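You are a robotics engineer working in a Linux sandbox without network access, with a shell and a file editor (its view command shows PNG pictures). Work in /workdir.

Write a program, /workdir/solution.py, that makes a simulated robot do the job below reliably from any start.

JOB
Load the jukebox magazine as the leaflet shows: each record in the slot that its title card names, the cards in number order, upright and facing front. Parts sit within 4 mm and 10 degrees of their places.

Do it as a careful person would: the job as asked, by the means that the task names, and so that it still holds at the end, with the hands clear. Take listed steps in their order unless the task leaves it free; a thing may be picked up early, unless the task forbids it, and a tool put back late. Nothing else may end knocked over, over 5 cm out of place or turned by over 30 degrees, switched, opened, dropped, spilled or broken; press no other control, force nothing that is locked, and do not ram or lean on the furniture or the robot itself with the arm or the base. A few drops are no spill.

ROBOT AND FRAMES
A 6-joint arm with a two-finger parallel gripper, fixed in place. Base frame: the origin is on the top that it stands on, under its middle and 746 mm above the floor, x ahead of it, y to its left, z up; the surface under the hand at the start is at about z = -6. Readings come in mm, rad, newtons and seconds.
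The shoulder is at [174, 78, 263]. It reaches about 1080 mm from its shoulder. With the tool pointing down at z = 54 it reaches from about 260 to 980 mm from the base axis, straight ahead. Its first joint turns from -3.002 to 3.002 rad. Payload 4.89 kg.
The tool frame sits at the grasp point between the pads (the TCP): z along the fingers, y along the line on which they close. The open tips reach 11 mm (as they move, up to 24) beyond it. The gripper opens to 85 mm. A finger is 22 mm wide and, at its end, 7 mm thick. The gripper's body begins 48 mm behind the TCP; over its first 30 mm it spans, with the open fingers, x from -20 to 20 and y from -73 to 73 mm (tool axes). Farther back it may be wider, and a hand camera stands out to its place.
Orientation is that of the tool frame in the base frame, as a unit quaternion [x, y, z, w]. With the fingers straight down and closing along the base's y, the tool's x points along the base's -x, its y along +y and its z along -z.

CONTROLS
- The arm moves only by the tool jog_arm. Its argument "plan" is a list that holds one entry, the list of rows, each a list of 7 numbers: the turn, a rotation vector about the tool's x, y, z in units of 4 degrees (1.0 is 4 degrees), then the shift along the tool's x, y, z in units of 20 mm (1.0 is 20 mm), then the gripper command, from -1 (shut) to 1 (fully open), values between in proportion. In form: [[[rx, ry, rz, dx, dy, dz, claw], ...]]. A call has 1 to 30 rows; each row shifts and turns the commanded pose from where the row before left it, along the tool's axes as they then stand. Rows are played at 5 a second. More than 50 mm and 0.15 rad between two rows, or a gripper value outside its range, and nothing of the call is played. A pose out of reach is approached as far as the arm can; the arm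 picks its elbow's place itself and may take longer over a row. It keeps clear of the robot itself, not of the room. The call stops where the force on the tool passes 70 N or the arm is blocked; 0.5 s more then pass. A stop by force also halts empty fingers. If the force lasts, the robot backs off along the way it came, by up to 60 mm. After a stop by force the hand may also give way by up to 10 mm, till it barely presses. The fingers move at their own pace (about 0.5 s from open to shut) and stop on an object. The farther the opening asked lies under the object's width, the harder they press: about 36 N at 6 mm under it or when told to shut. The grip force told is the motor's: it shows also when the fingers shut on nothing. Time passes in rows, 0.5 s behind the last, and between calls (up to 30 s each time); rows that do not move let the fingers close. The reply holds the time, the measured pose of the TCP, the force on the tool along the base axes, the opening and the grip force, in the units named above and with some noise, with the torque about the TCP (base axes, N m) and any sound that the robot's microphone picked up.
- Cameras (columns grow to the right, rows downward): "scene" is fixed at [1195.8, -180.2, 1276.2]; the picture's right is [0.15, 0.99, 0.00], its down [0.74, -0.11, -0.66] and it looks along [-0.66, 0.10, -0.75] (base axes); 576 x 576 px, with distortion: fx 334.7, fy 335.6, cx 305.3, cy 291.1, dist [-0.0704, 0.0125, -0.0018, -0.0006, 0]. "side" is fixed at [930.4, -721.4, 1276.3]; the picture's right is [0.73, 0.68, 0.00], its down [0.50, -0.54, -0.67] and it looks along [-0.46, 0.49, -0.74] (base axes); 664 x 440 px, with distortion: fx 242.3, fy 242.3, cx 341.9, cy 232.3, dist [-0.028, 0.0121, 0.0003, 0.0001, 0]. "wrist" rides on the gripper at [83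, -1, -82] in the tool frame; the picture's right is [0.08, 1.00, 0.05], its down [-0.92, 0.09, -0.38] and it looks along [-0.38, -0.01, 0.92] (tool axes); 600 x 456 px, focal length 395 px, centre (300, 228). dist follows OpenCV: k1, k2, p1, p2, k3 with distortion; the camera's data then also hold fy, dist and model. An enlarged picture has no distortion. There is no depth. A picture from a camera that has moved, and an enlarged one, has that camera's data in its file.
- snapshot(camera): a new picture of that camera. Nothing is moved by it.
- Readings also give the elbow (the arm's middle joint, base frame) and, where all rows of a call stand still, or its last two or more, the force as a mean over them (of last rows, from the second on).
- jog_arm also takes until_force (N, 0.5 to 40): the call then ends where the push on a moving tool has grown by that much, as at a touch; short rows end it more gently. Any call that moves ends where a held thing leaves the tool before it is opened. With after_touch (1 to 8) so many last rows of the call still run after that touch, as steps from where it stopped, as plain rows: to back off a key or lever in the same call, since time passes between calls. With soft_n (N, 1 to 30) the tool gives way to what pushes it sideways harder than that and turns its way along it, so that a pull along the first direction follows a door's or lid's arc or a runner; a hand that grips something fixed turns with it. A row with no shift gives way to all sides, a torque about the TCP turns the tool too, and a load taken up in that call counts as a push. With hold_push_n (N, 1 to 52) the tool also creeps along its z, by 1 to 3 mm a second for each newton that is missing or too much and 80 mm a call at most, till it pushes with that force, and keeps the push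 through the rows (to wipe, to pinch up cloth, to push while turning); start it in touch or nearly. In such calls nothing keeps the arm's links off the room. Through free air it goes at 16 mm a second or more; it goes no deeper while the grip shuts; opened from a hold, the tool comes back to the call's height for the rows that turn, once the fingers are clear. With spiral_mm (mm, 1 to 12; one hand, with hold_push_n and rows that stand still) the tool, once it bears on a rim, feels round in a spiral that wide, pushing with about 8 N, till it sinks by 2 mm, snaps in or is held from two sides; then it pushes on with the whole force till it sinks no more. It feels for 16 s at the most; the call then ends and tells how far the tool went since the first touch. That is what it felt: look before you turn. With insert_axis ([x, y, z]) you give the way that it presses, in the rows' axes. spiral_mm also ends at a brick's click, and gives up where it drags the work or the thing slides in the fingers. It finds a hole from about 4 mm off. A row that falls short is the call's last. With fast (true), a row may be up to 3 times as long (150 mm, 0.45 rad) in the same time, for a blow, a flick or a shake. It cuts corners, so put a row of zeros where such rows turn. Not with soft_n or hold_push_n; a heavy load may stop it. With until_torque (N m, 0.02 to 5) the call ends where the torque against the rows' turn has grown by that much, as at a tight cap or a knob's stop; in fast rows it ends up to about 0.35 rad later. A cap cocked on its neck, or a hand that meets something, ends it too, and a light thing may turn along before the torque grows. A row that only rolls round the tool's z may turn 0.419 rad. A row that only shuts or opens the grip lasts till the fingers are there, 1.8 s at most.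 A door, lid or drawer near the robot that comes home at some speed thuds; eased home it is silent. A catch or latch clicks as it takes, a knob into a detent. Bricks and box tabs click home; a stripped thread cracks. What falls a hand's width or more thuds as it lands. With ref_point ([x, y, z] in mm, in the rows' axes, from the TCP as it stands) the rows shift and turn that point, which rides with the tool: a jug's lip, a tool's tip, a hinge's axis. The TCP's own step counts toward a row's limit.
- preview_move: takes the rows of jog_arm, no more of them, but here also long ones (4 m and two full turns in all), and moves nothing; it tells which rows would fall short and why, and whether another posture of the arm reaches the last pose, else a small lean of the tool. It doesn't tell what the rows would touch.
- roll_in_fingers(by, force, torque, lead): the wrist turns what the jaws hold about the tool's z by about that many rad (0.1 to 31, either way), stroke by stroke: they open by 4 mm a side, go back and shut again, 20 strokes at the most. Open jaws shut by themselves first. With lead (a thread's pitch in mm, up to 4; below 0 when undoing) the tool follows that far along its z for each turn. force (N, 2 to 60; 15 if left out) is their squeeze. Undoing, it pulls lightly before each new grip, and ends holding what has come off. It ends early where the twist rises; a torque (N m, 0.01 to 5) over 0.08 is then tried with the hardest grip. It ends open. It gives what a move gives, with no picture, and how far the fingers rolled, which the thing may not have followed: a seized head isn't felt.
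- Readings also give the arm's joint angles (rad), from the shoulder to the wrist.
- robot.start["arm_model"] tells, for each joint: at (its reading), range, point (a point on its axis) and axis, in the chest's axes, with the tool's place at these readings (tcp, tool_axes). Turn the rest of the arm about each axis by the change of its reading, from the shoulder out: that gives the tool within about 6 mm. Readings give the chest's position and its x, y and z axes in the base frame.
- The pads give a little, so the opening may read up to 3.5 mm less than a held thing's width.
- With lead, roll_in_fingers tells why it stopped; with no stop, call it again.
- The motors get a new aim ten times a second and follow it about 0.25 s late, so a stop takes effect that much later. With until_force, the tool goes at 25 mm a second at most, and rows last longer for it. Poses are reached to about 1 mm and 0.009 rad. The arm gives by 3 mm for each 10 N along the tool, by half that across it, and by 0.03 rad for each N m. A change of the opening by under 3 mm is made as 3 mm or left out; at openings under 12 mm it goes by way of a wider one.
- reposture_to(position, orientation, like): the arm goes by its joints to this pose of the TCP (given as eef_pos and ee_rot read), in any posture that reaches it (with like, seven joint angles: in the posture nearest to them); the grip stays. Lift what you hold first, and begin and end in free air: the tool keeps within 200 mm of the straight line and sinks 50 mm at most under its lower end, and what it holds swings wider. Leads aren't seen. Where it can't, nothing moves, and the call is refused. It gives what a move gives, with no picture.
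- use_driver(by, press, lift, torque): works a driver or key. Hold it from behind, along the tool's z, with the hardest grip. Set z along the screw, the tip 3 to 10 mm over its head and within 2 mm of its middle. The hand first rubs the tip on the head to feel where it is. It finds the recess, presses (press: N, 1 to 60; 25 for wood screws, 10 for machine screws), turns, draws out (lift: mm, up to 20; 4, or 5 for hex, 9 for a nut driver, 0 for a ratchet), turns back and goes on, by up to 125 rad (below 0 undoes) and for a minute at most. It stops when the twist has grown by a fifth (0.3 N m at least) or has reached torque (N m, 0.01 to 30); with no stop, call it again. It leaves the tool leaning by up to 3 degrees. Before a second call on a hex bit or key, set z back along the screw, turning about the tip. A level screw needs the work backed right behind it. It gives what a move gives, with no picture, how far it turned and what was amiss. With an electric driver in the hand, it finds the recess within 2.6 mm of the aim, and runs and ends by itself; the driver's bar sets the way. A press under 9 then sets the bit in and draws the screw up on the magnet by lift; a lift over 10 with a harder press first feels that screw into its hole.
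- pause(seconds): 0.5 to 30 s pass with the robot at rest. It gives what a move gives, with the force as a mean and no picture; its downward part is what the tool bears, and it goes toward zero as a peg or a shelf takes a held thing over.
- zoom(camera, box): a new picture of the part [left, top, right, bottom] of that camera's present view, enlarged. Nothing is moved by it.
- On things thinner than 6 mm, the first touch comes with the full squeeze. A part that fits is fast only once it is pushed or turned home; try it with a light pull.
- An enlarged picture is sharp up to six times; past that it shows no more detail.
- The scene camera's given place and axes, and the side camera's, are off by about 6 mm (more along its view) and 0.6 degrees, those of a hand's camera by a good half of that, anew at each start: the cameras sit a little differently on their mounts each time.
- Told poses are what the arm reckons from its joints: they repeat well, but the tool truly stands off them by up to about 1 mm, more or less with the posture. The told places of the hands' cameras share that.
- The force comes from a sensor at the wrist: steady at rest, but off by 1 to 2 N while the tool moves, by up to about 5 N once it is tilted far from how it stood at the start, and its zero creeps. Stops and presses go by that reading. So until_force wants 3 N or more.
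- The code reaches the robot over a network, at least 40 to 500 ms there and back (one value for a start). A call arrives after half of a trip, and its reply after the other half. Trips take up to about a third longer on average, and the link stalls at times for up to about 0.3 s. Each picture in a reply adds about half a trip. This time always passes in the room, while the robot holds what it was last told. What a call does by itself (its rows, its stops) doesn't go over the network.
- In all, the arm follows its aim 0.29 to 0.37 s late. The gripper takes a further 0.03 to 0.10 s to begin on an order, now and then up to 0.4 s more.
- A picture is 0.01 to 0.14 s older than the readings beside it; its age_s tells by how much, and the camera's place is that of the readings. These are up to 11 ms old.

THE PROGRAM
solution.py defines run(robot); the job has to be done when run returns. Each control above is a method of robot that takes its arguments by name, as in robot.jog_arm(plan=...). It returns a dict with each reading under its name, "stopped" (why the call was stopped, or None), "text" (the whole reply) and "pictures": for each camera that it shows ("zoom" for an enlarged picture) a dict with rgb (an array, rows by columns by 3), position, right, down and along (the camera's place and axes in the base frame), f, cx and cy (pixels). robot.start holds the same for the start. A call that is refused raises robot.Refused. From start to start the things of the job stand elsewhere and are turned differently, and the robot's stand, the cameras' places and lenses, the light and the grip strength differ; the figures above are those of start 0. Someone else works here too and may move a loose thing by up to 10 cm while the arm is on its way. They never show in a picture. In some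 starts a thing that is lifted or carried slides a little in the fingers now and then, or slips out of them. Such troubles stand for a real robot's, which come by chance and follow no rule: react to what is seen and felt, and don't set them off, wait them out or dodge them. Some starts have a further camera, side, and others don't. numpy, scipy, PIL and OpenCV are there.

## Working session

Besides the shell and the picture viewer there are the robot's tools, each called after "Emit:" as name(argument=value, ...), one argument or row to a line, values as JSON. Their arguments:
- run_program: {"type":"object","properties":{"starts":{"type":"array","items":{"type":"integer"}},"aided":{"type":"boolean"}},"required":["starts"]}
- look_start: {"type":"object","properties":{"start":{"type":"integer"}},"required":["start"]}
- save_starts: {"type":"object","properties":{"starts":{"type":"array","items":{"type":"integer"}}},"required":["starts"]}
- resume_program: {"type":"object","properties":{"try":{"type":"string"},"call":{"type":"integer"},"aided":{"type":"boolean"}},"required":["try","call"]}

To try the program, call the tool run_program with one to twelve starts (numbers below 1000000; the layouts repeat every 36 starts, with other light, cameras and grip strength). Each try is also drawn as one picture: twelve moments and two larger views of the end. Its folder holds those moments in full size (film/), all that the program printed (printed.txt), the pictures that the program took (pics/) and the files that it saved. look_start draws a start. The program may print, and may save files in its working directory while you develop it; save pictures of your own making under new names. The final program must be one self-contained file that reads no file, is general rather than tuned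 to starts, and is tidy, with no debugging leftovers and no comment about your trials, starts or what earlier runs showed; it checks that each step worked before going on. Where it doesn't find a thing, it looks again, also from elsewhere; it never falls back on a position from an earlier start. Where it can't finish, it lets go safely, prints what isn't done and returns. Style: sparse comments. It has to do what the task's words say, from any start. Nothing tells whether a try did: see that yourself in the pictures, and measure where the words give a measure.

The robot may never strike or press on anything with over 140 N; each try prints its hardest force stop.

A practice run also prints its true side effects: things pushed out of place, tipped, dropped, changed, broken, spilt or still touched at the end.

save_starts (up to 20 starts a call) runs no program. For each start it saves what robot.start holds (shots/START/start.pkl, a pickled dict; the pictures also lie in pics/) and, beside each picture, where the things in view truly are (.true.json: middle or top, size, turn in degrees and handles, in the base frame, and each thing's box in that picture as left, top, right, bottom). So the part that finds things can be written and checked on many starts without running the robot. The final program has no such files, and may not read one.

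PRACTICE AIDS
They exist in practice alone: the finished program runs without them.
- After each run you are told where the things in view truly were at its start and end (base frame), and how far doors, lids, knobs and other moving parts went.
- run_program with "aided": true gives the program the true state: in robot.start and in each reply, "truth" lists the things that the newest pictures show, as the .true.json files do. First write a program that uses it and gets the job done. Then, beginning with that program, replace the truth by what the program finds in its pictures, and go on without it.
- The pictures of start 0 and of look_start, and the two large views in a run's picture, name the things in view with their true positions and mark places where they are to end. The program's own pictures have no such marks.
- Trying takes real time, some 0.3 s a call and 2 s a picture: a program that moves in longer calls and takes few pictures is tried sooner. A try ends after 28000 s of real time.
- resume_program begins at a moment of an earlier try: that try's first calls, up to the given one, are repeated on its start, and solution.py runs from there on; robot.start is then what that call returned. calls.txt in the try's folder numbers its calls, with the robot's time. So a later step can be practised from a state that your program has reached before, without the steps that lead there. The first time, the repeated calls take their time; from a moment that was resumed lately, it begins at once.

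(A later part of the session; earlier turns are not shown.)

```bash
cd /workdir && cat src/e_fall.py
```

```text
def vividness(view, colour):
    """Saturation of the pixels that have about this hue, as a share of the colour's own."""
    def saturation(rgb):
        return np.ptp(rgb, axis=-1) / (rgb.max(-1) + 15)

    rgb = cv2.GaussianBlur(view.rgb, (0, 0), 0.8)
    near = np.clip(3 - abs(wrap(hue(rgb) - hue(colour))) * saturation(colour) / 0.085, 0, 1)
    return (near * np.clip(saturation(rgb) / saturation(colour) - 0.35, 0, 0.75)).astype(np.float32)


def scatter(views, images, table, height, rng):
    """Random points up to this height over the table, mostly behind the pixels that these images light up."""
    points = []
    for view, image in zip(views, images):
        weights = image.astype(float).ravel() ** 3 + 1e-9
        rows, columns = np.unravel_index(rng.choice(image.size, 12000, p=weights / weights.sum()), image.shape)
        points.append(view.on_plane(np.column_stack([columns, rows]), np.outer(table + height * rng.random(12000) ** 2, UP)))
    return np.vstack(points)


def evolve(score, centres, turns, levers, rng):
    """Scores, centres and turns, best first, that ever finer random steps reach from the best of those given."""
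    scores = score(centres, turns, 4.5)
    for count, brood, gap, stride in [(400, 10, 4.5, 8), (120, 25, 4, 5), (40, 60, 2.5, 2.5), (16, 100, 1.6, 1.5)]:
        keep = np.argsort(-scores)[:count]
        centres, turns = centres[keep], turns[keep]
        for _ in range(9):
            steps = rng.normal(0, stride, (len(keep), brood, 6)) * np.linspace(0, 1, brood)[:, None]
            steps = steps.reshape(-1, 6)
            centres = np.repeat(centres, brood, 0) + steps[:, :3]
            turns = np.repeat(turns, brood, 0) @ Rot.from_rotvec(steps[:, 3:] / levers).as_matrix()
            scores = score(centres, turns, gap)
            best = scores.reshape(-1, brood).argmax(1) + brood * np.arange(len(keep))
            centres, turns, scores = centres[best], turns[best], scores[best]
    return [(scores[i], centres[i], turns[i]) for i in np.argsort(-scores)]


def rim_score(inside, outside):
    """How well samples of vividness and tint on the two sides of a rim show the edge of a coloured part."""
    step, vivid = inside - outside, np.minimum(inside[..., 0] / 0.35, 1)
    edge = np.clip(np.linalg.norm(step[..., 1:], axis=-1) / 0.2 - 0.3, 0, 1)
    return np.nan_to_num(vivid * (0.2 + 0.4 * edge) + 0.4 * np.clip(step[..., 0] / 0.2, -0.5, 1)).mean(1)


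def search_card(views, colour, table, scale, allowed):
    """Scored frames, best first, of a card of this colour lying any way up at an allowed place."""
    images, rng = [vividness(view, colour) for view in views], np.random.default_rng(0)
    tints = [np.dstack([image, tint(cv2.GaussianBlur(view.rgb, (0, 0), 1))]) for view, image in zip(views, images)]
    rim = np.vstack([grid(np.linspace(-34, 34, 5), 0, [19, -19]).reshape(-1, 3),
                     grid([40, -40], 0, [16, 13, -12, -16]).reshape(-1, 3)])
    outward, label = np.trunc(rim / [40, 1, 19]), grid([-15, 0, 15], 0, [10, -10]).reshape(-1, 3)

    def score(centres, turns, gap):
        def placed(points, step):
            return centres[:, None] + scale * np.stack([points - step, points + step])[:, None] @ turns.swapaxes(1, 2)

        rims, labels, total = placed(rim, gap * outward), placed(label, label * [0, 0, 0.3]), 0
        for view, image in zip(views, tints):
            inside, outside = view.sample(rims, image)
            vivid = np.nan_to_num(np.minimum(inside[..., 0] / 0.35, 1)).mean(1)
            lighter = np.nan_to_num(np.clip(np.subtract(*view.sample(labels, whiteness(view))) / 0.4, 0, 1))
            total += rim_score(inside, outside) + 0.4 * np.sqrt(lighter[:, ::2].mean(1) * lighter[:, 1::2].mean(1)) * vivid
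        return total / len(views) - 0.02 * np.maximum(table - rims[0, ..., 2].min(1), 0)

    centres = scatter(views, images, table, 70, rng)
    centres = centres[allowed(centres)]
    if len(centres) < 10:
        return []
    turns = Rot.from_euler('ZYX', rng.laplace([0, 0, np.pi / 2], [9, 0.35, 0.6], centres.shape)).as_matrix()
    return [(merit, Frame(*pose, scale)) for merit, *pose in evolve(score, centres, turns, [18, 35, 35], rng)]


def search_record(views, colour, table, scale, taken):
    """Frames, best first, of a record of this colour that stands, leans or lies anywhere but at the places taken."""
    images, rng = [vividness(view, colour) for view in views], np.random.default_rng(0)
    tints = [np.dstack([image, tint(cv2.GaussianBlur(view.rgb, (0, 0), 1))]) for view, image in zip(views, images)]

    def score(centres, turns, gap):
        spokes = scale * RECORD_RIM.normals[::5] @ turns.swapaxes(1, 2)
        rims = centres[:, None] + np.multiply.outer(RECORD_RADIUS + np.array([-0.6, 0.6]) * gap ** 2, spokes)
        total = sum(rim_score(*view.sample(rims, image)) for view, image in zip(views, tints))
        total *= np.linalg.norm(centres[:, None] - taken, axis=2).min(1) > 18
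        return total / len(views) - 0.02 * np.maximum(table - rims[0, ..., 2].min(1), 0)

    points = scatter(views, images, table, 260, rng)
    turns = Rot.from_quat(rng.normal(size=(len(points), 4))).as_matrix()
    return [Frame(*pose, scale) for _, *pose in evolve(score, points + 68 * turns[:, :, 0], turns, 60, rng)]


def upright(frame):
    """A record's frame, turned about its axle till z points up its face."""
    return frame.turned(0, np.arctan2(frame.axes[2, 0], frame.axes[2, 2]), 0)


def flipped(frame):
    """The four frames that give a card the same outline."""
    return [Frame(frame.origin, frame.axes * signs, frame.scale) for signs in ([1, 1, 1], [-1, 1, -1], [1, -1, -1], [-1, -1, 1])]


def half_height(frame):
    return frame.scale * abs(frame.axes[2]) @ CARD / 2


def downhill(frame):
    """The level direction in which a card's face falls; its length is the sine of the slope."""
    return frame.axes[:, 1] * np.sign(frame.axes[2, 1]) * [1, 1, 0]


def leaning(frame, angle):
    foot = Frame(frame.origin - half_height(frame) * UP, heading(frame.axes[:, 1]))
    return frame.carried(foot, foot.turned(0, angle, 0))


def rim_support(views, images, frame, obstacles):
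    """Share of the card's visible rim that has its colour inside and another outside; all sides count."""
    good, seen = 0, 0
    for view, image in zip(views, images):
        points = CARD_RIM.silhouette(frame, view)
        pixels = view.project(frame(points))
        across = unit(view.project(frame(points + CARD_RIM.tangents)) - pixels)[:, ::-1] * [1, -1]
        outward = np.sign((across * (pixels - view.project(frame.origin))).sum(1, keepdims=True))
        across *= outward * 1.2 / view.pixel_size(frame.origin)
        step = np.linalg.norm(tint(view.at(pixels - across)) - tint(view.at(pixels + across)), axis=1)
        visible = view.sees(frame(points + 5 * CARD_RIM.normals), obstacles)
        vivid = view.at(pixels - across, image)
        good += visible * np.nan_to_num(np.clip(step / 0.15 - 0.7, 0, 1) * np.minimum(vivid / 0.2, 1))
        seen += visible
    good, seen = np.array([good, seen]) @ (CARD_RIM.normals @ np.vstack([np.eye(3)[::2], -np.eye(3)[::2]]).T > 0.5)
    return 0.6 * good.sum() / max(seen.sum(), 24 * len(views)) + 0.4 * ((good + 2) / (seen + 2)).min() * min(1, good.sum() / 40)


def print_seen(views, frame, obstacles):
    """How well the label stands out from the visible part of the band and the number box."""
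    contrasts = [0]
    for view in views:
        label, band, box = (view.sample(frame(points), whiteness(view))[view.sees(frame(points), obstacles)]
                            for points in (CARD_LABEL, np.vstack([CARD_BAND, CARD_BAND * [1, 1, -1]]), CARD_BOX))
        if unit(frame.local(view.eye))[1] < -0.15 and len(label) > 3 and len(band) > 3:
            contrasts.append(np.median(label) - max(np.percentile(some, 70) for some in (band, box) if len(some)))
    return max(contrasts)


def fit_card(views, images, frame, obstacles):
    """Refines a card's frame; gives its confidence, the frame, and whether its print was seen."""
    slack = [5, 5, 5, 0.3, 0.2, 0.2]
    flips = flipped(fit_outline(views, CARD_RIM, frame, slack, (1.5, 1.5, 1, 1), obstacles)[0])
    prints = [print_seen(views, flip, obstacles) for flip in flips]
    printed = max(prints) > 0.25
    if printed:
        frame = fit_outline(views, CARD_EDGES, flips[np.argmax(prints)], slack, (1.5, 1), obstacles)[0]
    else:
        frame = max(flips, key=lambda flip: sum(unit(flip.local(view.eye))[1] ** 3 for view in views))
    sunk = clearance(card_box(frame, 15), obstacles) < -3
    return rim_support(views, images, frame, obstacles) + 0.15 * printed - 0.5 * sunk, frame, printed


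def fit_record(views, colour, frame, obstacles):
    """Refines a record's frame; gives the share of its visible rim that fits in place and colour, and the frame."""
    frame, support = fit_outline(views, RECORD_RIM, frame, [5, 5, 5, 0.1, 1e-4, 0.1], obstacles=obstacles)
    visible = np.array([view.sees(frame(1.06 * RECORD_RIM.points), obstacles) for view in views])
    alike = np.array([likeness(view.sample(frame(0.94 * RECORD_RIM.points)), colour) for view in views])
    return min(support, (alike * visible).mean()) / max(visible.mean(), 0.4), upright(frame)
```

```bash
cd /workdir && cat src/a_head.py src/b_mag.py src/c_rec.py src/d_card.py
```

```text
"""Loads the jukebox magazine: the records into their slots, then the title cards into the rails."""
from collections import namedtuple
from copy import deepcopy
from functools import lru_cache
from itertools import product

import cv2
import numpy as np
from scipy import ndimage
from scipy.optimize import least_squares, linear_sum_assignment
from scipy.spatial.transform import Rotation as Rot

UP = np.array([0.0, 0.0, 1.0])


class Trouble(Exception):
    """A step did not work."""


class Slip(Trouble):
    """The held part has left the fingers."""


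class Lost(Trouble):
    """A part cannot be found or reached."""


def unit(v):
    return np.asarray(v, float) / np.linalg.norm(v, axis=-1, keepdims=True)


def wrap(angle):
    return (angle + np.pi) % (2 * np.pi) - np.pi


def about_z(angle):
    c, s = np.cos(angle), np.sin(angle)
    return np.array([[c, -s, 0], [s, c, 0], [0, 0, 1.0]])


def heading(v):
    return np.arctan2(v[1], v[0])


def grid(xs, ys, zs):
    return np.squeeze(np.stack(np.meshgrid(xs, ys, zs, indexing='ij'), -1)).astype(float)


class Frame:
    """Place, axes and scale of a thing; calling it maps model points to the base frame."""

    def __init__(self, origin, axes, scale=1.0):
        self.origin, self.scale = np.array(origin, float), scale
        self.axes = axes if np.ndim(axes) else about_z(axes)
        self.yaw = heading(self.axes[:, 0])

    def __call__(self, *point):
        return self.origin + self.scale * np.squeeze(point) @ self.axes.T

    def __add__(self, shift):
        return Frame(self.origin + shift, self.axes, self.scale)

    def at_height(self, z):
        return self + (z - self.origin[2]) * UP

    def local(self, points):
        return (points - self.origin) @ self.axes / self.scale

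    def turned(self, *rotation):
        return Frame(self.origin, self.axes @ Rot.from_rotvec(rotation).as_matrix(), self.scale)

    def carried(self, before, after):
        """Where this frame is once the frame that it rides on has moved."""
        turn = after.axes @ before.axes.T
        return Frame(after.origin + turn @ (self.origin - before.origin), turn @ self.axes, self.scale)


class View:
    """A picture with its camera; mount is the camera's offset from its told pose."""

    def __init__(self, picture, mount):
        self.rgb = picture['rgb'].astype(np.float32)
        self.told = np.array(picture['position'], float)
        self.told_axes = Rot.from_matrix(np.column_stack([picture[k] for k in ('right', 'down', 'along')])).as_matrix()
        self.f, self.middle = picture['f'], np.array([picture['cx'], picture['cy']]) - 0.5
        self.remount(mount)

    def remount(self, mount):
        self.eye = self.told + self.told_axes @ mount[:3]
        self.axes = self.told_axes @ Rot.from_rotvec(mount[3:]).as_matrix()

    def project(self, points):
        d = (points - self.eye) @ self.axes
        return d[..., :2] / np.maximum(d[..., 2:], 1) * self.f + self.middle

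    def on_plane(self, pixels, point, normal=UP):
        rays = np.insert((pixels - self.middle) / self.f, 2, 1, axis=-1) @ self.axes.T
        return self.eye + rays * ((point - self.eye) @ normal / (rays @ normal))[..., None]

    def pixel_size(self, point):
        return (point - self.eye) @ self.axes[:, 2] / self.f

    def at(self, pixels, image=None):
        """Interpolated values at these pixels, NaN outside the picture."""
        image = self.rgb if image is None else image
        flat = pixels.reshape(-1, 2).astype(np.float32)
        padded = np.resize(flat, (len(flat) // 1024 + 1, 1024, 2))
        values = cv2.remap(image, padded, None, cv2.INTER_LINEAR, borderValue=(np.nan,) * 4)
        return values.reshape((-1,) + image.shape[2:])[:len(flat)].reshape(pixels.shape[:-1] + image.shape[2:])

    def without(self, obstacles):
        """A copy with these boxes blacked out."""
        view, corners = deepcopy(self), grid([-1, 1], [-1, 1], [-1, 1]).reshape(-1, 3)
        for box in obstacles:
            hull = cv2.convexHull(self.project(box[0] + corners @ box[1:]).round().astype(np.int32))
            cv2.fillConvexPoly(view.rgb, hull, 0)
            cv2.polylines(view.rgb, [hull], True, 0, 7)
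        return view

    def sees(self, points, obstacles):
        """Which of the points are in the picture and not behind one of these boxes."""
        inverse = obstacles[:, 1:] / (obstacles[:, 1:] ** 2).sum(2, keepdims=True)
        start = np.einsum('bij,nbj->nbi', inverse, points[:, None] - obstacles[:, 0])
        way = np.einsum('bij,nj->nbi', inverse, unit(self.eye - points)) + 1e-12
        enter, leave = np.sort([(-1 - start) / way, (1 - start) / way], 0)
        return (enter.max(2, initial=2) > leave.min(2)).all(1) & np.isfinite(self.sample(points)[:, 0])

    def sample(self, points, image=None):
        return self.at(self.project(points), image)


# The magazine's frame lies amid the ten red marks of its number strip: x from slot 1 to 10, y to the back.
SLOT_PITCH = 24.0
MARKS = grid((np.arange(10) - 4.5) * SLOT_PITCH, 0, 0)
MARK_HEIGHT = 60.0
POCKETS = [(x, y, z) for y, z in ((-26.0, -7.6), (-66.0, -31.5)) for x in (-88, 0, 88)]


def guess_magazine(view):
    """Score and frame of the best place where a dark block lies behind a light strip and grey rails."""
    cell, found = 4.0, []
    light = cv2.GaussianBlur(np.log(view.rgb.max(2) + 20), (0, 0), 1)
    middle = view.on_plane(np.array(view.rgb.shape[1::-1]) / 2, (MARK_HEIGHT - 5) * UP)
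    steps = np.arange(-480, 480, cell)
    cells = grid(steps, steps, 0)
    for yaw in np.radians(np.arange(0, 360, 2)):
        points = Frame(middle, yaw)(cells)
        plan = view.sample(points, light)
        inside = np.isfinite(plan).astype(np.float32)
        plan = np.nan_to_num(plan)

        def means(xs, y, width, depth):
            size = (round(depth / cell) | 1, round(width / cell) | 1)
            share = cv2.blur(inside, size)
            mean = cv2.blur(plan, size) / np.where(share > 0.3, share, np.nan)
            return np.array([np.roll(mean, (-round(x / cell), -round(y / cell)), (0, 1)) for x in xs])

        xs = np.linspace(-104, 104, 5)
        near, far, rails = means(xs, 44, 48, 56), means(xs, 112, 48, 56), means(xs, -36, 48, 32)
        strip, gap = means(xs, -4, 48, 4), means(xs, 12, 48, 8)
        beside, behind = means((-152, 152), 80, 24, 100), means(xs, 192, 48, 24)
        score = sum(np.nan_to_num(np.clip(step / full, -1, 1)).mean(0) for step, full in (
            (strip - gap, 1.2), (strip - rails, 0.4), (rails - near, 0.4), (behind - far, 0.8),
            (beside - near[::4], 1.2), (0.3 - abs(near - far), 0.3)))
        best = np.unravel_index(score.argmax(), score.shape)
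        found.append((score[best] / 6, Frame(points[best], yaw)))
    return max(found, key=lambda entry: entry[0])


def red_spots(view, distance):
    """Middles of the small red spots that touch something light."""
    mm = view.f / distance
    red = np.log((view.rgb[..., 0] + 25) / (view.rgb[..., 1] + 25))
    red = cv2.GaussianBlur(red, (0, 0), 0.5 * mm)
    disc = cv2.getStructuringElement(cv2.MORPH_ELLIPSE, (int(8 * mm) | 1,) * 2)
    red -= cv2.morphologyEx(red, cv2.MORPH_OPEN, disc)
    spots, reach = [], int(4 * mm) + 1
    for v, u in np.argwhere((red == cv2.dilate(red, disc)) & (red > 0.13)):
        patch = red[max(v - reach, 0):v + reach + 1, max(u - reach, 0):u + reach + 1] - 0.5 * red[v, u]
        if patch.shape == (2 * reach + 1,) * 2:
            parts = ndimage.label(patch > 0)[0]
            spot = parts == parts[reach, reach]
            if spot.sum() == spot[1:-1, 1:-1].sum():
                spots.append(np.add(ndimage.center_of_mass(patch * spot)[::-1], (u - reach, v - reach)))
    return np.reshape(spots, (-1, 2))


def match_marks(view, guess, reach, turn, needed):
    """Pixels of the ten marks (NaN where unseen) for a magazine near the guess, or None."""
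    spots = red_spots(view, view.f * view.pixel_size(guess.origin))
    places = guess.local(view.on_plane(spots, guess.origin))[:, :2] @ [1, 1j]
    near = (abs(places.real) < 130 + reach) & (abs(places.imag) < 130 * turn + reach)
    spots, places = spots[near], places[near]
    best, best_score = None, 0
    for place in places:
        for step in np.concatenate([(places - place) / n for n in range(1, 10)]):
            if abs(abs(step) / SLOT_PITCH - 1) > 0.14 or abs(np.angle(step)) > turn:
                continue
            for first in range(11 - needed):
                row = place + step * (np.arange(10) - first)
                gaps = abs(row[:, None] - places)
                hit = gaps.min(1) < 1.6
                shift = abs((row - MARKS[:, 0])[hit].mean())
                score = hit.sum() - 0.1 * gaps.min(1)[hit].mean() - 0.005 * shift
                if hit.sum() >= needed and shift < reach and score > best_score:
                    best, best_score = np.where(hit[:, None], spots[gaps.argmin(1)], np.nan), score
    return best


def calibrate(sightings, guess, table):
    """The magazine's frame, the camera's mount and the misfit (mm), from the marks seen in several views."""

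    def magazine(x):
        return Frame([x[0], x[1], table + MARK_HEIGHT * x[3]], x[2], x[3])

    def misfit(x):
        marks, errors = magazine(x)(MARKS), [x[4:7] / 20, x[7:] / 0.04]
        for view, pixels in sightings:
            view.remount(x[4:])
            errors.append(np.nan_to_num(view.project(marks) - pixels).ravel() * view.pixel_size(guess.origin))
        return np.concatenate(errors)

    x = least_squares(misfit, np.r_[guess.origin[:2], guess.yaw, guess.scale, np.zeros(6)], x_scale='jac').x
    x = least_squares(misfit, x, loss='soft_l1', f_scale=0.3, x_scale='jac').x
    return magazine(x), x[4:], np.sqrt(np.mean(misfit(x) ** 2))


def refit_magazine(view, pixels, old):
    seen = np.isfinite(pixels[:, 0])
    places, xs = old.local(view.on_plane(pixels[seen], old.origin)), MARKS[seen, 0]
    turn = heading((xs - xs.mean()) @ places)
    if abs(turn) * np.ptp(xs) < 1:
        turn *= (np.ptp(xs) / 300) ** 2
    new = Frame(old(places.mean(0)), old.yaw + turn, old.scale)
    return Frame(new(-xs.mean(), 0, 0), new.axes, old.scale)


class Outline:
    """Edge of a flat part in its own frame (x along it, y through it, z up), with outward normals."""

    def __init__(self, points, normals, thickness):
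        self.points, self.normals = points, normals
        self.thickness = np.broadcast_to(thickness, len(points))
        self.tangents = np.cross(normals, [0, 1, 0])

    def part(self, keep):
        return Outline(self.points[keep], self.normals[keep], self.thickness[keep])

    def silhouette(self, frame, view):
        sight = frame.local(view.eye) - self.points
        side = -np.sign(sight[:, 1] * (sight * self.normals).sum(1))
        return self.points + np.outer(side * self.thickness, [0, 0.5, 0])


RECORD_RADIUS = 87.0
RECORD_THICKNESS = 2.0
RECORD_HEIGHT = 41.0


def record_outline(angles):
    normals = np.column_stack([np.sin(angles), 0 * angles, np.cos(angles)])
    return Outline(RECORD_RADIUS * normals, normals, RECORD_THICKNESS)


RECORD_TOP = record_outline(np.linspace(-1.5, 1.5, 61))
RECORD_RIM = record_outline(np.arange(100) * np.pi / 50)


def tint(rgb):
    """Colour in which shading counts for little."""
    logs = np.log(rgb + 15)
    return logs - 0.7 * logs.mean(-1, keepdims=True)


def hue(rgb):
    r, g, b = np.moveaxis(rgb, -1, 0)
    return np.arctan2(np.sqrt(3) * (g - b), 2 * r - g - b)


def likeness(rgb, colour):
    """1 where a pixel has about this hue and is not greyish."""
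    rgb = np.nan_to_num(rgb)
    vivid = np.ptp(rgb, axis=-1) / (rgb.max(-1) + 10)
    return np.clip(vivid / 0.15 - 1.3, 0, 1) * np.clip(3 - abs(wrap(hue(rgb) - hue(colour))) / 0.2, 0, 1)


def edge_field(view, blur):
    """Colour edges as vectors of their doubled angle, about 1 long where they are clear."""
    gy, gx = np.gradient(cv2.GaussianBlur(tint(view.rgb), (0, 0), 1), axis=(0, 1))
    field = np.dstack([(gx * gx - gy * gy).sum(2), (2 * gx * gy).sum(2)])
    return cv2.GaussianBlur(field / ((gx * gx + gy * gy).sum(2, keepdims=True) + 0.003), (0, 0), blur)


def edge_support(view, field, points, tangents):
    pixels = view.project(points)
    du, dv = np.moveaxis(unit(view.project(points + tangents) - pixels), -1, 0)
    a, b = np.moveaxis(np.nan_to_num(view.at(pixels, field)), -1, 0)
    return a * (dv * dv - du * du) - b * 2 * du * dv


def fit_outline(views, outline, frame, slack, reaches=(4, 2.5, 1.5, 1.5), obstacles=np.zeros((0, 4, 3))):
    """Pulls a part's frame onto the colour edges; slack bounds its shift (mm) and turn (rad) per axis.

    Gives the frame and the share of the outline that lies on edges.
    """
    images = [tint(cv2.GaussianBlur(view.rgb, (0, 0), 0.7)) for view in views]

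    def moved(x):
        return Frame(frame.origin + frame.axes @ x[:3], frame.axes @ Rot.from_rotvec(x[3:]).as_matrix(), frame.scale)

    def edges(view, image, now, reach):
        points, mm = outline.silhouette(now, view), 1 / view.pixel_size(now.origin)
        pixels = view.project(now(points))
        across = unit(view.project(now(points + outline.tangents)) - pixels)[:, ::-1] * [1, -1]
        steps = np.arange(-reach * mm - 2, reach * mm + 2, 0.25)
        line = pixels[:, None] + steps[:, None] * across[:, None]
        strength, slope = (np.linalg.norm(np.nan_to_num(p[:, 6:] - p[:, :-6]), axis=2)
                           for p in (view.at(line, image), view.at(line)))
        steps = steps[3:-3]
        near = steps[(strength * np.exp(-0.5 * (steps / steps[0]) ** 2)).argmax(1)]
        weights = slope ** 2 * (abs(steps - near[:, None]) < 2) + 1e-9
        found = pixels + across * ((weights @ steps) / weights.sum(1))[:, None]
        clear = (strength.max(1) > 0.05) & view.sees(now(points + 5 * outline.normals), obstacles)
        return view, points[clear], found[clear], across[clear] / mm

    def gaps(x):
        return np.concatenate([((v.project(moved(x)(p).reshape(-1, 3)) - q) * n).sum(1) for v, p, q, n in seen])

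    x = np.zeros(6)
    for reach in reaches:
        seen = [edges(view, image, moved(x), reach) for view, image in zip(views, images)]
        for _ in range(3):
            weights = 1 / np.hypot(1, gaps(x) / (0.25 * reach))
            x = least_squares(lambda x: np.r_[gaps(x) * weights, x / slack], x, x_scale=slack).x
    return moved(x), (abs(gaps(x)) < 0.8).sum() / len(outline.points) / len(views)


def find_records(views, magazine):
    """Frames of the records that stand side by side, faces to the front, left of the magazine."""
    fields = [edge_field(view, 1.5 / view.pixel_size(magazine(-270, 20, 100))) for view in views]
    arc = record_outline(np.linspace(-1.3, 1.3, 11))
    centres = magazine(grid(np.arange(-380, -170, 3.0), np.arange(-220, 260, 2.5), RECORD_HEIGHT))
    best = 0, []
    for yaw in magazine.yaw + np.radians(np.arange(-39, 40, 3)):
        turned = Frame(np.zeros(3), yaw, magazine.scale)
        points = centres[:, :, None] + turned(arc.points)
        score = sum(edge_support(v, f, points, turned(arc.tangents)).mean(2) for v, f in zip(views, fields))
        total, frames = 0, []
        for _ in range(6):
            centre = centres[np.unravel_index(score.argmax(), score.shape)]
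            total += score.max()
            frames.append(Frame(centre, yaw, magazine.scale))
            score[abs(frames[-1].local(centres)[..., 1]) < 30] = 0
        best = max(best, (total, frames), key=lambda entry: entry[0])
    return [fit_outline(views, RECORD_TOP, frame, [5, 5, 2, 0.01, 1e-4, 0.05]) for frame in best[1]]


def record_colour(views, frame):
    view = max(views, key=lambda view: abs(unit(frame.local(view.eye))[1]))
    return np.nanmedian(view.sample(frame(0.96 * RECORD_TOP.points[15:-15])), axis=0)


CARD = np.array([80.0, 3.0, 38.0])
CARD_HEIGHT = -33.3
FACE = -CARD[1] / 2


def card_outline():
    """The card's rim, then the edges of the number box and title label printed on its face."""
    xs, zs = np.linspace(-1, 1, 21), np.linspace(-1, 1, 9)
    lines = [(grid(37 * xs, 0, 19 * side), [0, 0, side], CARD[1]) for side in (1, -1)]
    lines += [(grid(40 * side, 0, 16 * zs), [side, 0, 0], CARD[1]) for side in (1, -1)]
    lines += [(grid(35 * xs, FACE, z), [0, 0, 1], 0) for z in (11.1, -9.1)]
    lines += [(grid(x, FACE, 1 + 8 * zs), [1, 0, 0], 0) for x in (-37.3, -19.3, 37.3)]
    points, normals, thickness = zip(*lines)
    counts = [len(line) for line in points]
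    return Outline(np.vstack(points), np.repeat(normals, counts, 0), np.repeat(thickness, counts))


CARD_EDGES = card_outline()
CARD_RIM = CARD_EDGES.part(CARD_EDGES.thickness > 0)
CARD_STANDING = CARD_EDGES.part((CARD_EDGES.points[:, 2] > -3) | (CARD_EDGES.thickness == 0))
CARD_BAND = grid(np.linspace(-35, 35, 8), FACE, 15.5)
CARD_LABEL = grid(np.linspace(-15, 34, 5), FACE, [-6, 8]).reshape(-1, 3)
CARD_BOX = grid([-35.5, -21.5], FACE, [-5, 7]).reshape(-1, 3)


@lru_cache(8)
def whiteness(view):
    return np.log(cv2.GaussianBlur(view.rgb.min(2), (0, 0), 1) + 15)


def print_support(view, centres, turned):
    """How well a light label stands out from the number box and the coloured band at these places."""
    label, band, box = (np.sort(view.sample(centres[..., None, :] + turned(points), whiteness(view)), -1)
                        for points in (CARD_LABEL, CARD_BAND, CARD_BOX))
    contrast = np.minimum(label[..., 2] - band[..., -2], label[..., 2] - box[..., -2])
    return np.nan_to_num(np.clip(contrast / 0.5, -1, 1))


def find_cards(view, centres, yaws, scale, count):
    """Scored frames of upright cards that face the camera from among these places."""
    field = edge_field(view, 1.2)
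    centres, outline, found = centres.reshape(-1, 3), CARD_STANDING.part(slice(None, None, 2)), []
    for yaw in yaws:
        turned = Frame(np.zeros(3), yaw, scale)
        score = print_support(view, centres, turned)
        likely = np.argsort(-score)[:600]
        points = centres[likely, None] + turned(outline.points)
        score = score[likely] / 2 + edge_support(view, field, points, turned(outline.tangents)).mean(1)
        found += [(s, centre, yaw) for s, centre in zip(score, centres[likely])]
    cards = []
    for score, centre, yaw in sorted(found, key=lambda entry: -entry[0]):
        if score < 0.3 or len(cards) == count:
            break
        if all((abs(card.local(centre)[:2]) > [70, 25]).any() for card, _ in cards):
            cards.append((Frame(centre, yaw, scale), score))
    return cards


def card_colour(views, card):
    return np.nanmedian([view.sample(card(CARD_BAND)) for view in views], axis=(0, 1))


def strip_figures(view, magazine):
    """The strip's ten numbers, each at a few sizes, as patterns for reading the cards."""
    slope = np.array([[1, 0, 0], [0, 0, 0], unit([0, 12, 18.9])])
    patch = grid(np.arange(-7.5, 7.5, 0.4), 0, np.arange(-8.4, 8.4, 0.4))
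    sizes = [(1.06, 1.12, 1.18)] * 9 + [(0.81, 0.86, 0.91)]
    return [[np.nan_to_num(-view.sample(magazine(mark + (patch / size - [0, 0, 10.3]) @ slope))[..., 0]) for size in some]
            for mark, some in zip(MARKS, sizes)]


def number_scores(views, card, figures):
    box = card(grid(np.arange(-38.5, -18, 0.4), FACE, np.arange(-11, 13, 0.4)))
    patches = [np.nan_to_num(view.sample(box)[..., 1]) for view in views]
    return np.array([max(cv2.matchTemplate(patch, figure, cv2.TM_CCOEFF_NORMED).max() for figure in sizes for patch in patches)
                     for sizes in figures])
```

```bash
cd /workdir && cat src/k_room.py src/m_arm.py
```

```text
def boxes(frame, *extents):
    """Boxes given as (x0, x1, y0, y1, z0, z1) in a frame; each becomes its centre and three half edges."""
    extents = np.reshape(extents, (-1, 3, 2))
    halves = frame.scale * np.ptp(extents, axis=2)[..., None] / 2 * frame.axes.T
    return np.concatenate([frame(extents.mean(2)).reshape(-1, 1, 3), halves], 1)


def clearance(some, others):
    """The smallest gap between two sets of boxes, negative where they overlap."""
    a, b = np.broadcast_arrays(some[:, None], others)
    edges = np.concatenate([a[..., 1:, :], b[..., 1:, :]], 2)
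    across = np.cross(a[..., 1:, None, :], b[..., None, 1:, :]).reshape(a.shape[:2] + (9, 3))
    axes = unit(np.concatenate([edges, across], 2) + 1e-9).swapaxes(2, 3)
    return (abs((a - b)[..., :1, :] @ axes)[:, :, 0] - abs(edges @ axes).sum(2)).max(2).min()


def tip_reach(opening):
    """How far the fingertips reach beyond the TCP."""
    return np.sqrt(57 ** 2 - (opening / 2 - 5) ** 2) - 33


def hand_boxes(pose, opening):
    y, z = opening / 2, tip_reach(opening)
    finger = np.array([(-11, 11, y, y + 6.5, z - 7, z), (-11, 11, y, y + 13.5, z - 38, z - 7),
                       (-13.5, 13.5, y, y + 32, z - 52, z - 38), (-13.5, 13.5, y, 52 + y / 2, -48, z - 52),
                       (-13.5, 13.5, 0, 64 + y / 5, -78, -48)])
    body = [(-20, 20, -38, 38, -190, -48), (-58, 40, -32, 32, -190, -82),
            (40, 106, -16, 16, -118, -76), (-60, 60, -60, 60, -300, -190)]
    return boxes(pose, *finger, *finger * [1, 1, -1, -1, 1, 1], *body)


def record_boxes(frame):
    turns = Rot.from_rotvec(grid(0, np.arange(4) * np.pi / 4, 0)).as_matrix()
    return np.vstack([boxes(Frame(frame.origin, frame.axes @ turn, frame.scale), (-87, 87, -1, 1, -36, 36)) for turn in turns])


def card_box(frame, shrink=0.0):
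    return boxes(frame, np.outer(np.maximum(CARD / 2 - shrink, 0.1), [-1, 1]))


def magazine_boxes(frame):
    return boxes(frame, (-136, 136, -77, 158, -60, -54), (-134, 134, -72, -66, -54, -44), (-134, 134, -66, -60, -54, -39),
                 (-134, 134, -32, -26, -54, -20), (-134, 134, -26, -20, -54, -15), (-128, 128, -13, 3, -54, -12),
                 (-128, 128, -7, 4, -12, 2), (-131, 131, 15, 156, -54, 4))


# The holder's frame lies on the table amid its slots, which are listed from the front.
HOLDER_SLOTS = [(x, y) for y in (-55, 0, 55) for x in (52, -52)]


def holder_boxes(frame):
    walls = [(x - 45, x + 45, y + front, y + front + 6.5, 6, top)
             for x, y in HOLDER_SLOTS for front, top in ((-6.5, 15), (0, 20))]
    return boxes(frame, (-108, 108, -79, 79, 0, 6), *walls)


def rack_boxes(frame):
    slots = [(y / 4 - 66, y / 4 + 66, y - 7, y + 7, 6, 45) for y in range(-100, 101, 40)]
    return boxes(frame, (-100, 100, -124, 124, 0, 6), *slots)

TIP = 24.0  # how far the shut fingers reach beyond the TCP
REACH = 812.0  # from the shoulder to the first wrist joint
WRIST = (0, 0, -242)  # where the axes of the last two joints meet


def tool_axes(head, pitch=0.0, roll=0.0):
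    """Fingers down, with the camera toward head; pitch leans the wrist to the camera's side."""
    return Rot.from_euler('ZYX', [head, pitch, np.pi + roll]).as_matrix()


def face_grasp(part, x, z, lean=0.0):
    """Tool pose with the fingertips on the two faces of a part, at this point of it."""
    axes = part.axes @ tool_axes(0, lean)
    return Frame(part(x, 0, z) - TIP * axes[:, 2], axes)


class Arm:
    def __init__(self, robot):
        self.robot = robot
        self.claw, self.held_width = 1.0, 0.0
        self.pivot = np.add(robot.start['arm_model']['point'][0], robot.start['chest position'])
        self.read(robot.start)
        self.aim = self.pose

    def read(self, reply):
        self.pose = Frame(reply['eef_pos'], Rot.from_quat(reply['ee_rot']).as_matrix())
        self.force = np.array(reply.get('mean force', reply['contact_force']), float)
        self.width, self.squeeze, self.stopped = reply['grip_width'], reply['grip_force'], reply.get('stopped')
        if self.held_width and (self.width < self.held_width - 0.8 or 'left the tool' in str(self.stopped)):
            self.held_width, self.aim = 0.0, self.pose
            raise Slip('it slipped out of the fingers')

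    def easy_head(self, pose):
        """The heading at which the last joint is in the middle of its range."""
        d = pose(WRIST) - self.pivot
        return np.pi + heading(d) - np.arcsin(min(1, 135 / np.hypot(d[0], d[1])))

    def forearm_end(self, pose):
        """The place and the axis of the first wrist joint with the tool at this pose."""
        axle = about_z(self.easy_head(pose)) @ [0, -1, 0]
        return pose(WRIST) + 100 * unit(np.cross(axle, pose.axes[:, 2])) - 127 * axle, axle

    def overreach(self, pose):
        return max(np.linalg.norm(self.forearm_end(pose)[0] - self.pivot) - REACH, 0)

    def drawn_in(self, pose):
        """The pose, shifted toward the base as far as the arm's length demands."""
        return pose + 1.2 * self.overreach(pose) * unit((self.pivot - pose.origin) * [1, 1, 0])

    def body(self, pose, opening):
        """Boxes round the hand, the wrist joints and the forearm with the tool at this pose."""
        wrist, axle = self.forearm_end(pose)
        span = wrist - self.pivot
        bend = np.arccos(np.clip((span @ span + 392 ** 2 - 425 ** 2) / (2 * 392 * np.linalg.norm(span)), -1, 1))
        along = Rot.from_rotvec(bend * axle).apply(-unit(span))
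        forearm = Frame(wrist, np.column_stack([along, axle, np.cross(along, axle)]))
        return np.vstack([hand_boxes(pose, opening), boxes(forearm, (-70, 70, -65, 185, -60, 60), (0, 392, -55, 55, -55, 55))])

    def coordinates(self, pose):
        head, pitch, roll = Rot.from_matrix(pose.axes * [1, -1, -1]).as_euler('ZYX')
        easy = self.easy_head(pose)
        return np.r_[pose.origin, easy + wrap(head - easy), pitch, roll]

    def path(self, stops, step, turn=0.12):
        """The poses from the present aim through the stops, and the rows that lead to them."""
        poses, here = [self.aim], self.coordinates(self.aim)
        for there in map(self.coordinates, stops):
            way = there - here
            count = int(np.ceil(max(np.linalg.norm(way[:3]) / step, np.linalg.norm(way[3:]) / turn, 1)))
            poses += [self.drawn_in(Frame(p[:3], tool_axes(*p[3:]))) for p in np.linspace(here, there, count + 1)[1:]]
            here = there
        rows = [[*Rot.from_matrix(a.axes.T @ b.axes).as_rotvec(degrees=True) / 4, *a.local(b.origin) / 20, self.claw]
                for a, b in zip(poses, poses[1:])]
        return poses[1:], np.array(rows).tolist()

    def reaches(self, *stops):
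        if any(map(self.overreach, stops)):
            return False
        return 'would fall short' not in self.robot.preview_move(plan=[self.path(stops, 300, 0.8)[1]])['text']

    def travel(self, *stops, step=45.0, **options):
        """Goes through the poses in straight lines; tells whether the last was reached."""
        poses, rows = self.path(stops, step)
        for first in range(0, len(rows), 30):
            reply = self.robot.jog_arm(plan=[rows[first:first + 30]], **options)
            self.aim = poses[first:first + 30][-1]
            self.read(reply)
            twist = Rot.from_matrix(self.aim.axes.T @ self.pose.axes).magnitude()
            if self.stopped or np.linalg.norm(self.pose.origin - self.aim.origin) > 5 or twist > 0.04:
                self.aim = self.pose
                return False
        return True

    def move(self, *stops, **options):
        if not self.travel(*stops, **options):
            raise Trouble(f'the arm did not get there ({self.stopped or "out of reach"})')

    def fly(self, pose):
        """Goes as near to a pose in free air as it can, swinging wide if the robot's own body is in the way."""
        if not self.travel(pose) and not self.stopped:
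            wide = self.aim + 110 * unit((self.aim.origin - self.pivot) * [1, 1, 0])
            self.travel(wide, Frame(wide.origin, pose.axes), pose)
        if self.stopped:
            raise Trouble(f'the arm was stopped ({self.stopped})')

    def rest(self):
        self.read(self.robot.pause(seconds=0.5))
        return self.force

    def settle(self):
        """Rests in free air and takes the arm's standing error into account from here on."""
        self.rest()
        twist = Rot.from_matrix(self.aim.axes.T @ self.pose.axes).as_rotvec()
        self.aim = Frame((self.aim.origin + self.pose.origin) / 2, self.aim.axes @ Rot.from_rotvec(twist / 2).as_matrix())
        return self.force

    def touch(self, limit, force=4):
        """Feels its way toward a pose until something is met."""
        if self.travel(limit, step=1.5, until_force=force) or not self.stopped:
            raise Trouble('nothing was felt where something should be')
        return self.pose

    def lower(self, seat, margin):
        """Lowers the held part until it bears within margin of its seat, stepping aside as a chamfer pushes it."""
        free = self.settle()
        for attempt in range(6):
            height = self.touch(seat + -8 * UP).origin[2]
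            if height - seat.origin[2] < margin:
                return True
            self.move(self.aim + -2.5 * UP)
            push = self.rest() - free
            if np.hypot(*push[:2]) > 1.0:
                seat += 0.8 * unit(push * [1, 1, 0])
            elif push[2] > 3:
                seat += (-1) ** attempt * (attempt + 1) * seat.axes[:, 1]
            else:
                continue
            self.move(seat.at_height(height + 3))
        return False

    def open(self, opening):
        self.claw, self.held_width = min(opening / 42.5 - 1, 1), 0.0
        self.read(self.robot.jog_arm(plan=[[[0] * 6 + [self.claw]]]))

    def take(self, width, rise=0.0):
        """Closes the fingers gently on a part of this width; one that lies askew between them is lifted by rise to align it."""
        opening = width - 3 if width > 6 else 0
        self.open(opening)
        if rise:
            self.move(self.aim + rise * UP, step=5, until_force=15)
        felt = self.width
        if not opening + 1 < felt < width + 3:
            raise Trouble('the fingers did not close on it')
        if self.squeeze > 22 and not rise:
            self.open(max(felt - 1.6, 0.4))
        self.held_width = felt

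    def withdraw(self):
        """Loosens the fingers and draws them back."""
        self.open(self.width + 7)
        self.travel(self.aim + -30 * self.aim.axes[:, 2], step=6, until_force=20)
```

```bash
cd /workdir && cat src/p_site.py
```

```text
COLOURS = {'red': 0.0, 'orange': 0.33, 'yellow': 0.78, 'green': 2.1, 'blue': -2.35, 'purple': -1.45}


def match_hues(parts, hues):
    return linear_sum_assignment([[wrap(hue(part.colour) - other) ** 2 for other in hues] for part in parts])[1]


class Part:
    def __init__(self, name, frame, colour):
        self.name, self.frame, self.home, self.colour = name, frame, frame, colour
        self.number = self.place = self.grip = None
        self.done, self.known, self.printed = False, True, True


class Eyes:
    def __init__(self, robot, arm):
        self.robot, self.arm, self.mount = robot, arm, np.zeros(6)
        view = View(robot.start['pictures']['wrist'], self.mount)
        self.camera = Frame(arm.pose.local(view.eye), arm.pose.axes.T @ view.axes)
        self.f, self.size = view.f, np.array(view.rgb.shape[1::-1])

    def picture(self, target=None, span=None):
        """A picture from where the hand is, enlarged to span mm around the target."""
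        self.arm.settle()
        middle = half = self.size / 2
        if span:
            d = self.camera.local(self.arm.pose.local(target))
            half = half * min(1, span * self.f / d[2] / self.size[1])
            middle = np.clip(middle + d[:2] / d[2] * self.f, half, self.size - half)
        reply = self.robot.zoom(camera='wrist', box=np.r_[middle - half, middle + half].tolist())
        return View(reply['pictures']['zoom'], self.mount)

    def look(self, eye, target, head, span=None):
        sight, d = self.camera.axes @ [0, -0.12, 1], (target - eye) @ about_z(head)
        axes = tool_axes(head, np.arctan2(-d[0], -d[2]) - np.arctan2(-sight[0], sight[2]))
        self.arm.fly(Frame(eye - axes @ self.camera.origin, axes))
        return self.picture(target, span)


class Site:
    """Finds the things on the table and keeps track of where they are."""

    def __init__(self, robot):
        self.arm = Arm(robot)
        self.eyes = Eyes(robot, self.arm)
        self.magazine = self.table = self.figures = self.holder = self.rack = None
        self.records, self.cards = [], []

    def look(self, frame, eye, target, head, span=None):
        """Looks from and at points (mm) of a frame, with the hand turned by head degrees from it."""
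        level = Frame(frame.origin, frame.yaw)
        return self.eyes.look(level(eye), level(target), level.yaw + np.radians(head), span)

    def rise(self, height):
        if self.arm.pose.origin[2] < height:
            self.arm.move(self.arm.aim.at_height(height), step=30)

    def clear_view(self):
        """Takes the empty hand up and its fingers out of the picture."""
        self.rise(self.magazine(0, 0, 200)[2])
        self.arm.open(85)

    def stand_clear(self):
        """Sets down whatever is still held and takes the hand away."""
        if self.arm.held_width:
            self.arm.travel(self.arm.aim.at_height(self.table), step=3, until_force=5)
            self.arm.withdraw()
        self.rise(300)
        self.arm.open(85)

    def survey(self):
        for _ in range(3):
            self.cards = []
            try:
                self.find_magazine()
                self.survey_cards()
                self.survey_records()
                return
            except Trouble as trouble:
                print(f'Looking again: {trouble}')
        raise Lost('the things of the job were not all found')

    def find_magazine(self):
        side, doubtful = np.sign(heading(self.arm.pose.origin) + 0.3), []
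        for radius, azimuth in [(640, 0.6), (640, 0), (640, -0.6), (520, -1.2), (520, -0.3), (520, 0.3), (520, 1.2)]:
            self.rise(420)
            spot = about_z(side * azimuth - 0.3) @ [radius, 0, 0]
            score, guess = guess_magazine(self.eyes.look(spot + 570 * UP, spot, heading(spot) + 0.15))
            if score <= 0.75:
                doubtful.append((score, guess))
            elif self.measure_magazine(guess):
                return
        for _, guess in sorted(doubtful, key=lambda entry: -entry[0])[:2]:
            self.rise(420)
            if self.measure_magazine(guess_magazine(self.look(guess, (0, -60, 480), (0, 40, 0), -90))[1]):
                return
        raise Trouble('the magazine was not found')

    def measure_magazine(self, guess):
        sightings = []
        for eye, head, span in [((-60, -90, 340), -112, 240), ((0, -90, 330), 90, 240),
                                ((90, -100, 290), 0, 280), ((30, -210, 240), -82, 230)]:
            view = self.look(guess, eye, (0, 0, 0), head, span)
            pixels = match_marks(view, guess, 60, 0.2, 10)
            if pixels is None and sightings:
                pixels = match_marks(view, guess, 10, 0.2, 7)
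            if pixels is not None:
                sightings.append((view, pixels))
                guess = refit_magazine(view, pixels, guess)
            elif not sightings and head == 90:
                return False
        if len(sightings) < 3:
            return False
        if self.table is None:
            self.table = self.feel_table(Frame(guess(60, -130, 0), tool_axes(guess.yaw - 1.4)))
        self.magazine, self.eyes.mount, misfit = calibrate(sightings, guess, self.table)
        self.figures = strip_figures(sightings[-1][0], self.magazine)
        return misfit < 0.5

    def feel_table(self, pose):
        self.arm.open(0)
        self.arm.move(pose.at_height(150), pose.at_height(TIP + 20), step=25)
        height = self.arm.touch(pose.at_height(TIP - 30)).origin[2] - TIP
        self.arm.move(pose.at_height(150))
        self.arm.open(85)
        return height

    def survey_cards(self):
        magazine, scale = self.magazine, self.magazine.scale
        area = magazine(grid(np.arange(150, 450, 2.0), np.arange(-200, 300, 1.5), CARD_HEIGHT))
        yaws, scores = magazine.yaw + np.radians(np.arange(-42, 43, 3)), []
        for eye, head, behind in [((280, -210, 270), -85, 0), ((330, -120, 330), -60, 0), ((300, 220, 360), 90, np.pi)]:
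            view = self.look(magazine, eye, (280, 30, -30), head, 360)
            new = [frame for frame, score in find_cards(view, area, yaws + behind, scale, 6) if score > 0.7
                   and all(np.linalg.norm(frame.origin - card.frame.origin) > 25 for card in self.cards)]
            if new:
                middle = Frame(np.mean([frame.origin for frame in new], 0), new[0].yaw)
                views = [self.look(middle, (110, -170, 310), (0, 0, 0), -50, 230),
                         self.look(middle, (-40, -230, 290), (0, 0, 0), -95, 200)]
                for frame in new:
                    frame, support = fit_outline(views, CARD_STANDING, frame, [3, 3, 1, 0.03, 0.01, 0.03], (2, 1.5, 1))
                    if support > 0.55:
                        self.cards.append(Part('card', frame, card_colour(views, frame)))
                        scores.append(number_scores(views, frame, self.figures))
            if len(self.cards) >= 6:
                break
        if len(self.cards) != 6:
            raise Trouble(f'{len(self.cards)} title cards were found instead of six')
        for card, score, slot in zip(self.cards, scores, linear_sum_assignment(scores, maximize=True)[1]):
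            if score[slot] < 0.5:
                raise Trouble('the number on a title card cannot be read')
            card.number = slot + 1
        self.cards.sort(key=lambda card: card.number)
        for card, pocket, i in zip(self.cards, POCKETS, match_hues(self.cards, COLOURS.values())):
            card.place, card.name = Frame(pocket, 0.0), list(COLOURS)[i] + ' card'
        along = sum(card.home.axes[:, 0] * np.sign(card.home.axes[:, 0] @ magazine.axes[:, 0]) for card in self.cards)
        self.holder = Frame(np.mean([card.home.origin for card in self.cards], 0), heading(along), scale).at_height(self.table)

    def survey_records(self):
        for shift in (0, -70, 40):
            views = [self.look(self.magazine, (-50, shift - 110, 350), (-270, shift + 20, 60), -30, 430),
                     self.look(self.magazine, (-50, shift + 100, 350), (-270, shift + 20, 60), 20, 430)]
            found = [Part('record', frame, record_colour(views, frame))
                     for frame, support in find_records(views, self.magazine) if support > 0.5]
            if len(found) == len(self.cards):
                break
        else:
            raise Trouble(f'{len(found)} records were found instead of six')
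        self.records = [found[i] for i in match_hues(self.cards, [hue(record.colour) for record in found])]
        for record, card in zip(self.records, self.cards):
            record.name, record.number = card.name.replace('card', 'record'), card.number
            record.place = Frame(MARKS[card.number - 1] + [0, 85.8, RECORD_HEIGHT], -np.pi / 2)
        middle = np.mean([record.home.origin for record in found], 0)
        self.rack = Frame(middle, self.holder.axes, self.holder.scale).at_height(self.table)

    def seat(self, part):
        return Frame(self.magazine(part.place.origin), self.magazine.axes @ part.place.axes, self.magazine.scale)

    def whereabouts(self, part):
        return self.seat(part) if part.done else part.frame

    def follow_magazine(self, view):
        """Updates the magazine's place from a picture; tells whether the picture shows it."""
        for reach, turn, needed in [(130, 0.6, 10), (5, 0.04, 3)]:
            pixels = match_marks(view, self.magazine, reach, turn, needed)
            if pixels is not None:
                self.magazine = refit_magazine(view, pixels, self.magazine)
                return True
        return False

    def refind_magazine(self, height=400):
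        self.rise(self.magazine(0, 0, 310)[2])
        for x in (0, 70, -70):
            if self.follow_magazine(self.look(self.magazine, (x, -190, height), (x, 0, 0), -90, 340)):
                return
            score, guess = guess_magazine(self.look(self.magazine, (x, -60, 500), (x, 40, 0), -90))
            if score > 0.6:
                self.magazine = Frame(guess.origin, guess.yaw, self.magazine.scale).at_height(self.magazine.origin[2])
        raise Trouble('the magazine was not found again')

    def see_magazine(self, eye, target, head, span):
        view = self.look(self.magazine, eye, target, head, span)
        if self.follow_magazine(view):
            return view
        self.refind_magazine()
        return self.look(self.magazine, eye, target, head, span)

    def obstacles(self, but):
        leaflet = Frame(self.magazine(0, 200, -MARK_HEIGHT), self.magazine.axes).turned(-0.55, 0, 0)
        return np.vstack([boxes(self.holder, (-900, 900, -900, 900, -900, 0)), boxes(leaflet, (-330, 70, 0, 200, 0, 330)),
                          magazine_boxes(self.magazine), holder_boxes(self.holder), rack_boxes(self.rack)]
                         + [record_boxes(self.whereabouts(record)) for record in self.records if record is not but]
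                         + [card_box(self.whereabouts(card)) for card in self.cards if card is not but])

    def check_record(self, record):
        x = record.place.origin[0]
        self.clear_view()
        view, seat = self.see_magazine((x / 2 + 130, -130, 320), (x / 2, 40, 50), -50, 300), self.seat(record)
        frame, support = fit_outline([view], RECORD_TOP, seat, [5, 5, 0.05, 0.005, 1e-4, 0.005], (6, 4, 2.5, 1.5))
        alike = likeness(view.sample(frame(0.96 * RECORD_TOP.points[10:-10])), record.colour).mean()
        record.done = support > max(0.45, 0.95 - alike) and (abs(seat.local(frame.origin)) < [5, 8, 4]).all()
        if record.done:
            record.frame = frame

    def inspect_record(self, record, spot, height):
        """The best fit of the record near a spot, as confidence and frame."""
        spot = Frame(spot, self.magazine.yaw).at_height(max(spot[2], self.table + 60))
        views = [self.look(spot, (x, y, height), (0, 0, 0), head, 1.1 * height)
                 for x, y, head in [(200, 60, 15), (170, -120, -35), (20, -220, -80)]]
        taken, obstacles = [self.whereabouts(other).origin for other in self.records if other is not record], self.obstacles(record)
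        guesses = search_record(views, record.colour, self.table, self.rack.scale, taken)[:4] + [record.home]
        fits = [fit_record(views, record.colour, frame, obstacles) for frame in guesses]
        return max((fit for fit in fits if np.linalg.norm(fit[1].origin - taken, axis=1).min() > 18),
                   key=lambda fit: fit[0], default=(0, None))

    def locate_record(self, record):
        self.check_record(record)
        if record.done:
            return
        for area in [self.rack(30, 0, 0), self.magazine(0, 85, 0), self.magazine(-150, -220, 0), self.rack(-200, 0, 0),
                     self.rack(-150, -260, 0), self.holder(-60, -80, 0)]:
            confidence, frame = self.inspect_record(record, area, 400)
            if confidence > 0.25:
                confidence, frame = self.inspect_record(record, frame.origin, 330)
            if confidence > 0.5:
                record.frame = frame
                return
        raise Lost('it was not found again')

    def card_seated(self, card):
        seat = self.seat(card)
        turn = Rot.from_matrix(seat.axes.T @ card.frame.axes).as_rotvec() + [0.03, 0, 0]
        return card.printed and np.linalg.norm(card.frame.origin - seat.origin) < 3.5 and np.linalg.norm(turn) < 0.13

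    def check_card(self, card):
        x = card.place.origin[0]
        self.clear_view()
        view = self.see_magazine((x / 2 + 110, -190, 240), (x / 2, -25, -10), -55, 200)
        slack = [3, 3, 0.3, 0.2, 0.02, 0.02]
        frame, support = fit_outline([view], CARD_STANDING, self.seat(card).turned(-0.07, 0, 0), slack, (2.5, 2, 1.5, 1))
        if support > 0.7:
            card.frame, card.printed = frame, print_seen([view], frame, self.obstacles(card)) > 0.12
        card.done = support > 0.7 and self.card_seated(card)

    def card_candidates(self, card, views, middle, reach):
        others = np.array([other.frame.origin for other in self.cards if other is not card])

        def allowed(points):
            x, y, _ = self.magazine.local(points).T
            apart = np.linalg.norm(points[:, None] - others, axis=2).min(1) > 8
            return apart & ((y < 170) | (x > 150)) & (np.linalg.norm(points - middle, axis=1) < reach)

        found = search_card(views, card.colour, self.table, self.holder.scale, allowed)
        found = [(score, frame) for score, frame in found if score > 0.5 and allowed(frame.origin[None])[0]]
        return [frame for score, frame in found[:5] if score > found[0][0] - 0.08]

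    def off_wood(self, view):
        """The picture without the things whose colour may be mistaken for a card's."""
        records = [record_boxes(self.whereabouts(record)) for record in self.records]
        return view.without(np.vstack([holder_boxes(self.holder), rack_boxes(self.rack), *records]))

    def inspect_card(self, card, spot):
        """The best fit of the card near a spot, as confidence, frame and whether its print was seen."""
        views = [self.look(Frame(spot, self.holder.yaw), eye, (0, 0, 0), head, 190)
                 for eye, head in [((-120, -10, 340), -90), ((20, -210, 280), -85), ((110, 90, 320), 40)]]
        images, obstacles = [vividness(view, card.colour) for view in views], self.obstacles(card)
        guesses = [card.home] + [leaning(card.frame, angle) for angle in np.linspace(-0.36, 0.36, 13)]
        for some in (views, [self.off_wood(view) for view in views]):
            guesses += self.card_candidates(card, some, spot, 90)
        return max((fit_card(views, images, frame, obstacles) for frame in guesses), key=lambda fit: fit[0])

    def likely_spots(self, card):
        yield card.frame.origin
        for area in [card.frame.origin, self.holder(30, -150, 0), self.magazine(-40, -130, 0),
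                     self.holder(170, 0, 0), self.magazine(-280, -160, 0)]:
            view = self.look(Frame(area, self.holder.yaw).at_height(self.table), (0, -150, 480), (0, 0, 0), -90)
            yield from (frame.origin for frame in self.card_candidates(card, [self.off_wood(view)], area, 400))
            yield from (self.holder(x, y, 0) for y in (-35, 35) for x in (-52, 52))

    def locate_card(self, card):
        self.clear_view()
        tried, fits = [], []
        for spot in self.likely_spots(card):
            if all(np.linalg.norm((spot - other)[:2]) > 35 for other in tried):
                tried.append(np.r_[spot[:2], self.table + 20])
                fits.append(self.inspect_card(card, tried[-1]))
                if fits[-1][0] > max(0.6, 0.95 - 0.04 * len(tried)):
                    break
        confidence, frame, printed = max(fits, key=lambda fit: fit[0])
        if confidence < 0.6:
            raise Lost('it was not found again')
        if frame.origin[2] < self.table + 3.6:
            frame = frame.turned(*np.cross([0, np.sign(frame.axes[2, 1]), 0], frame.axes[2])).at_height(self.table + CARD[1] / 2)
        card.frame, card.printed = frame, printed
        self.see_magazine((110, -190, 300), (0, -25, -10), -55, 260)
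        card.done = self.card_seated(card)
```

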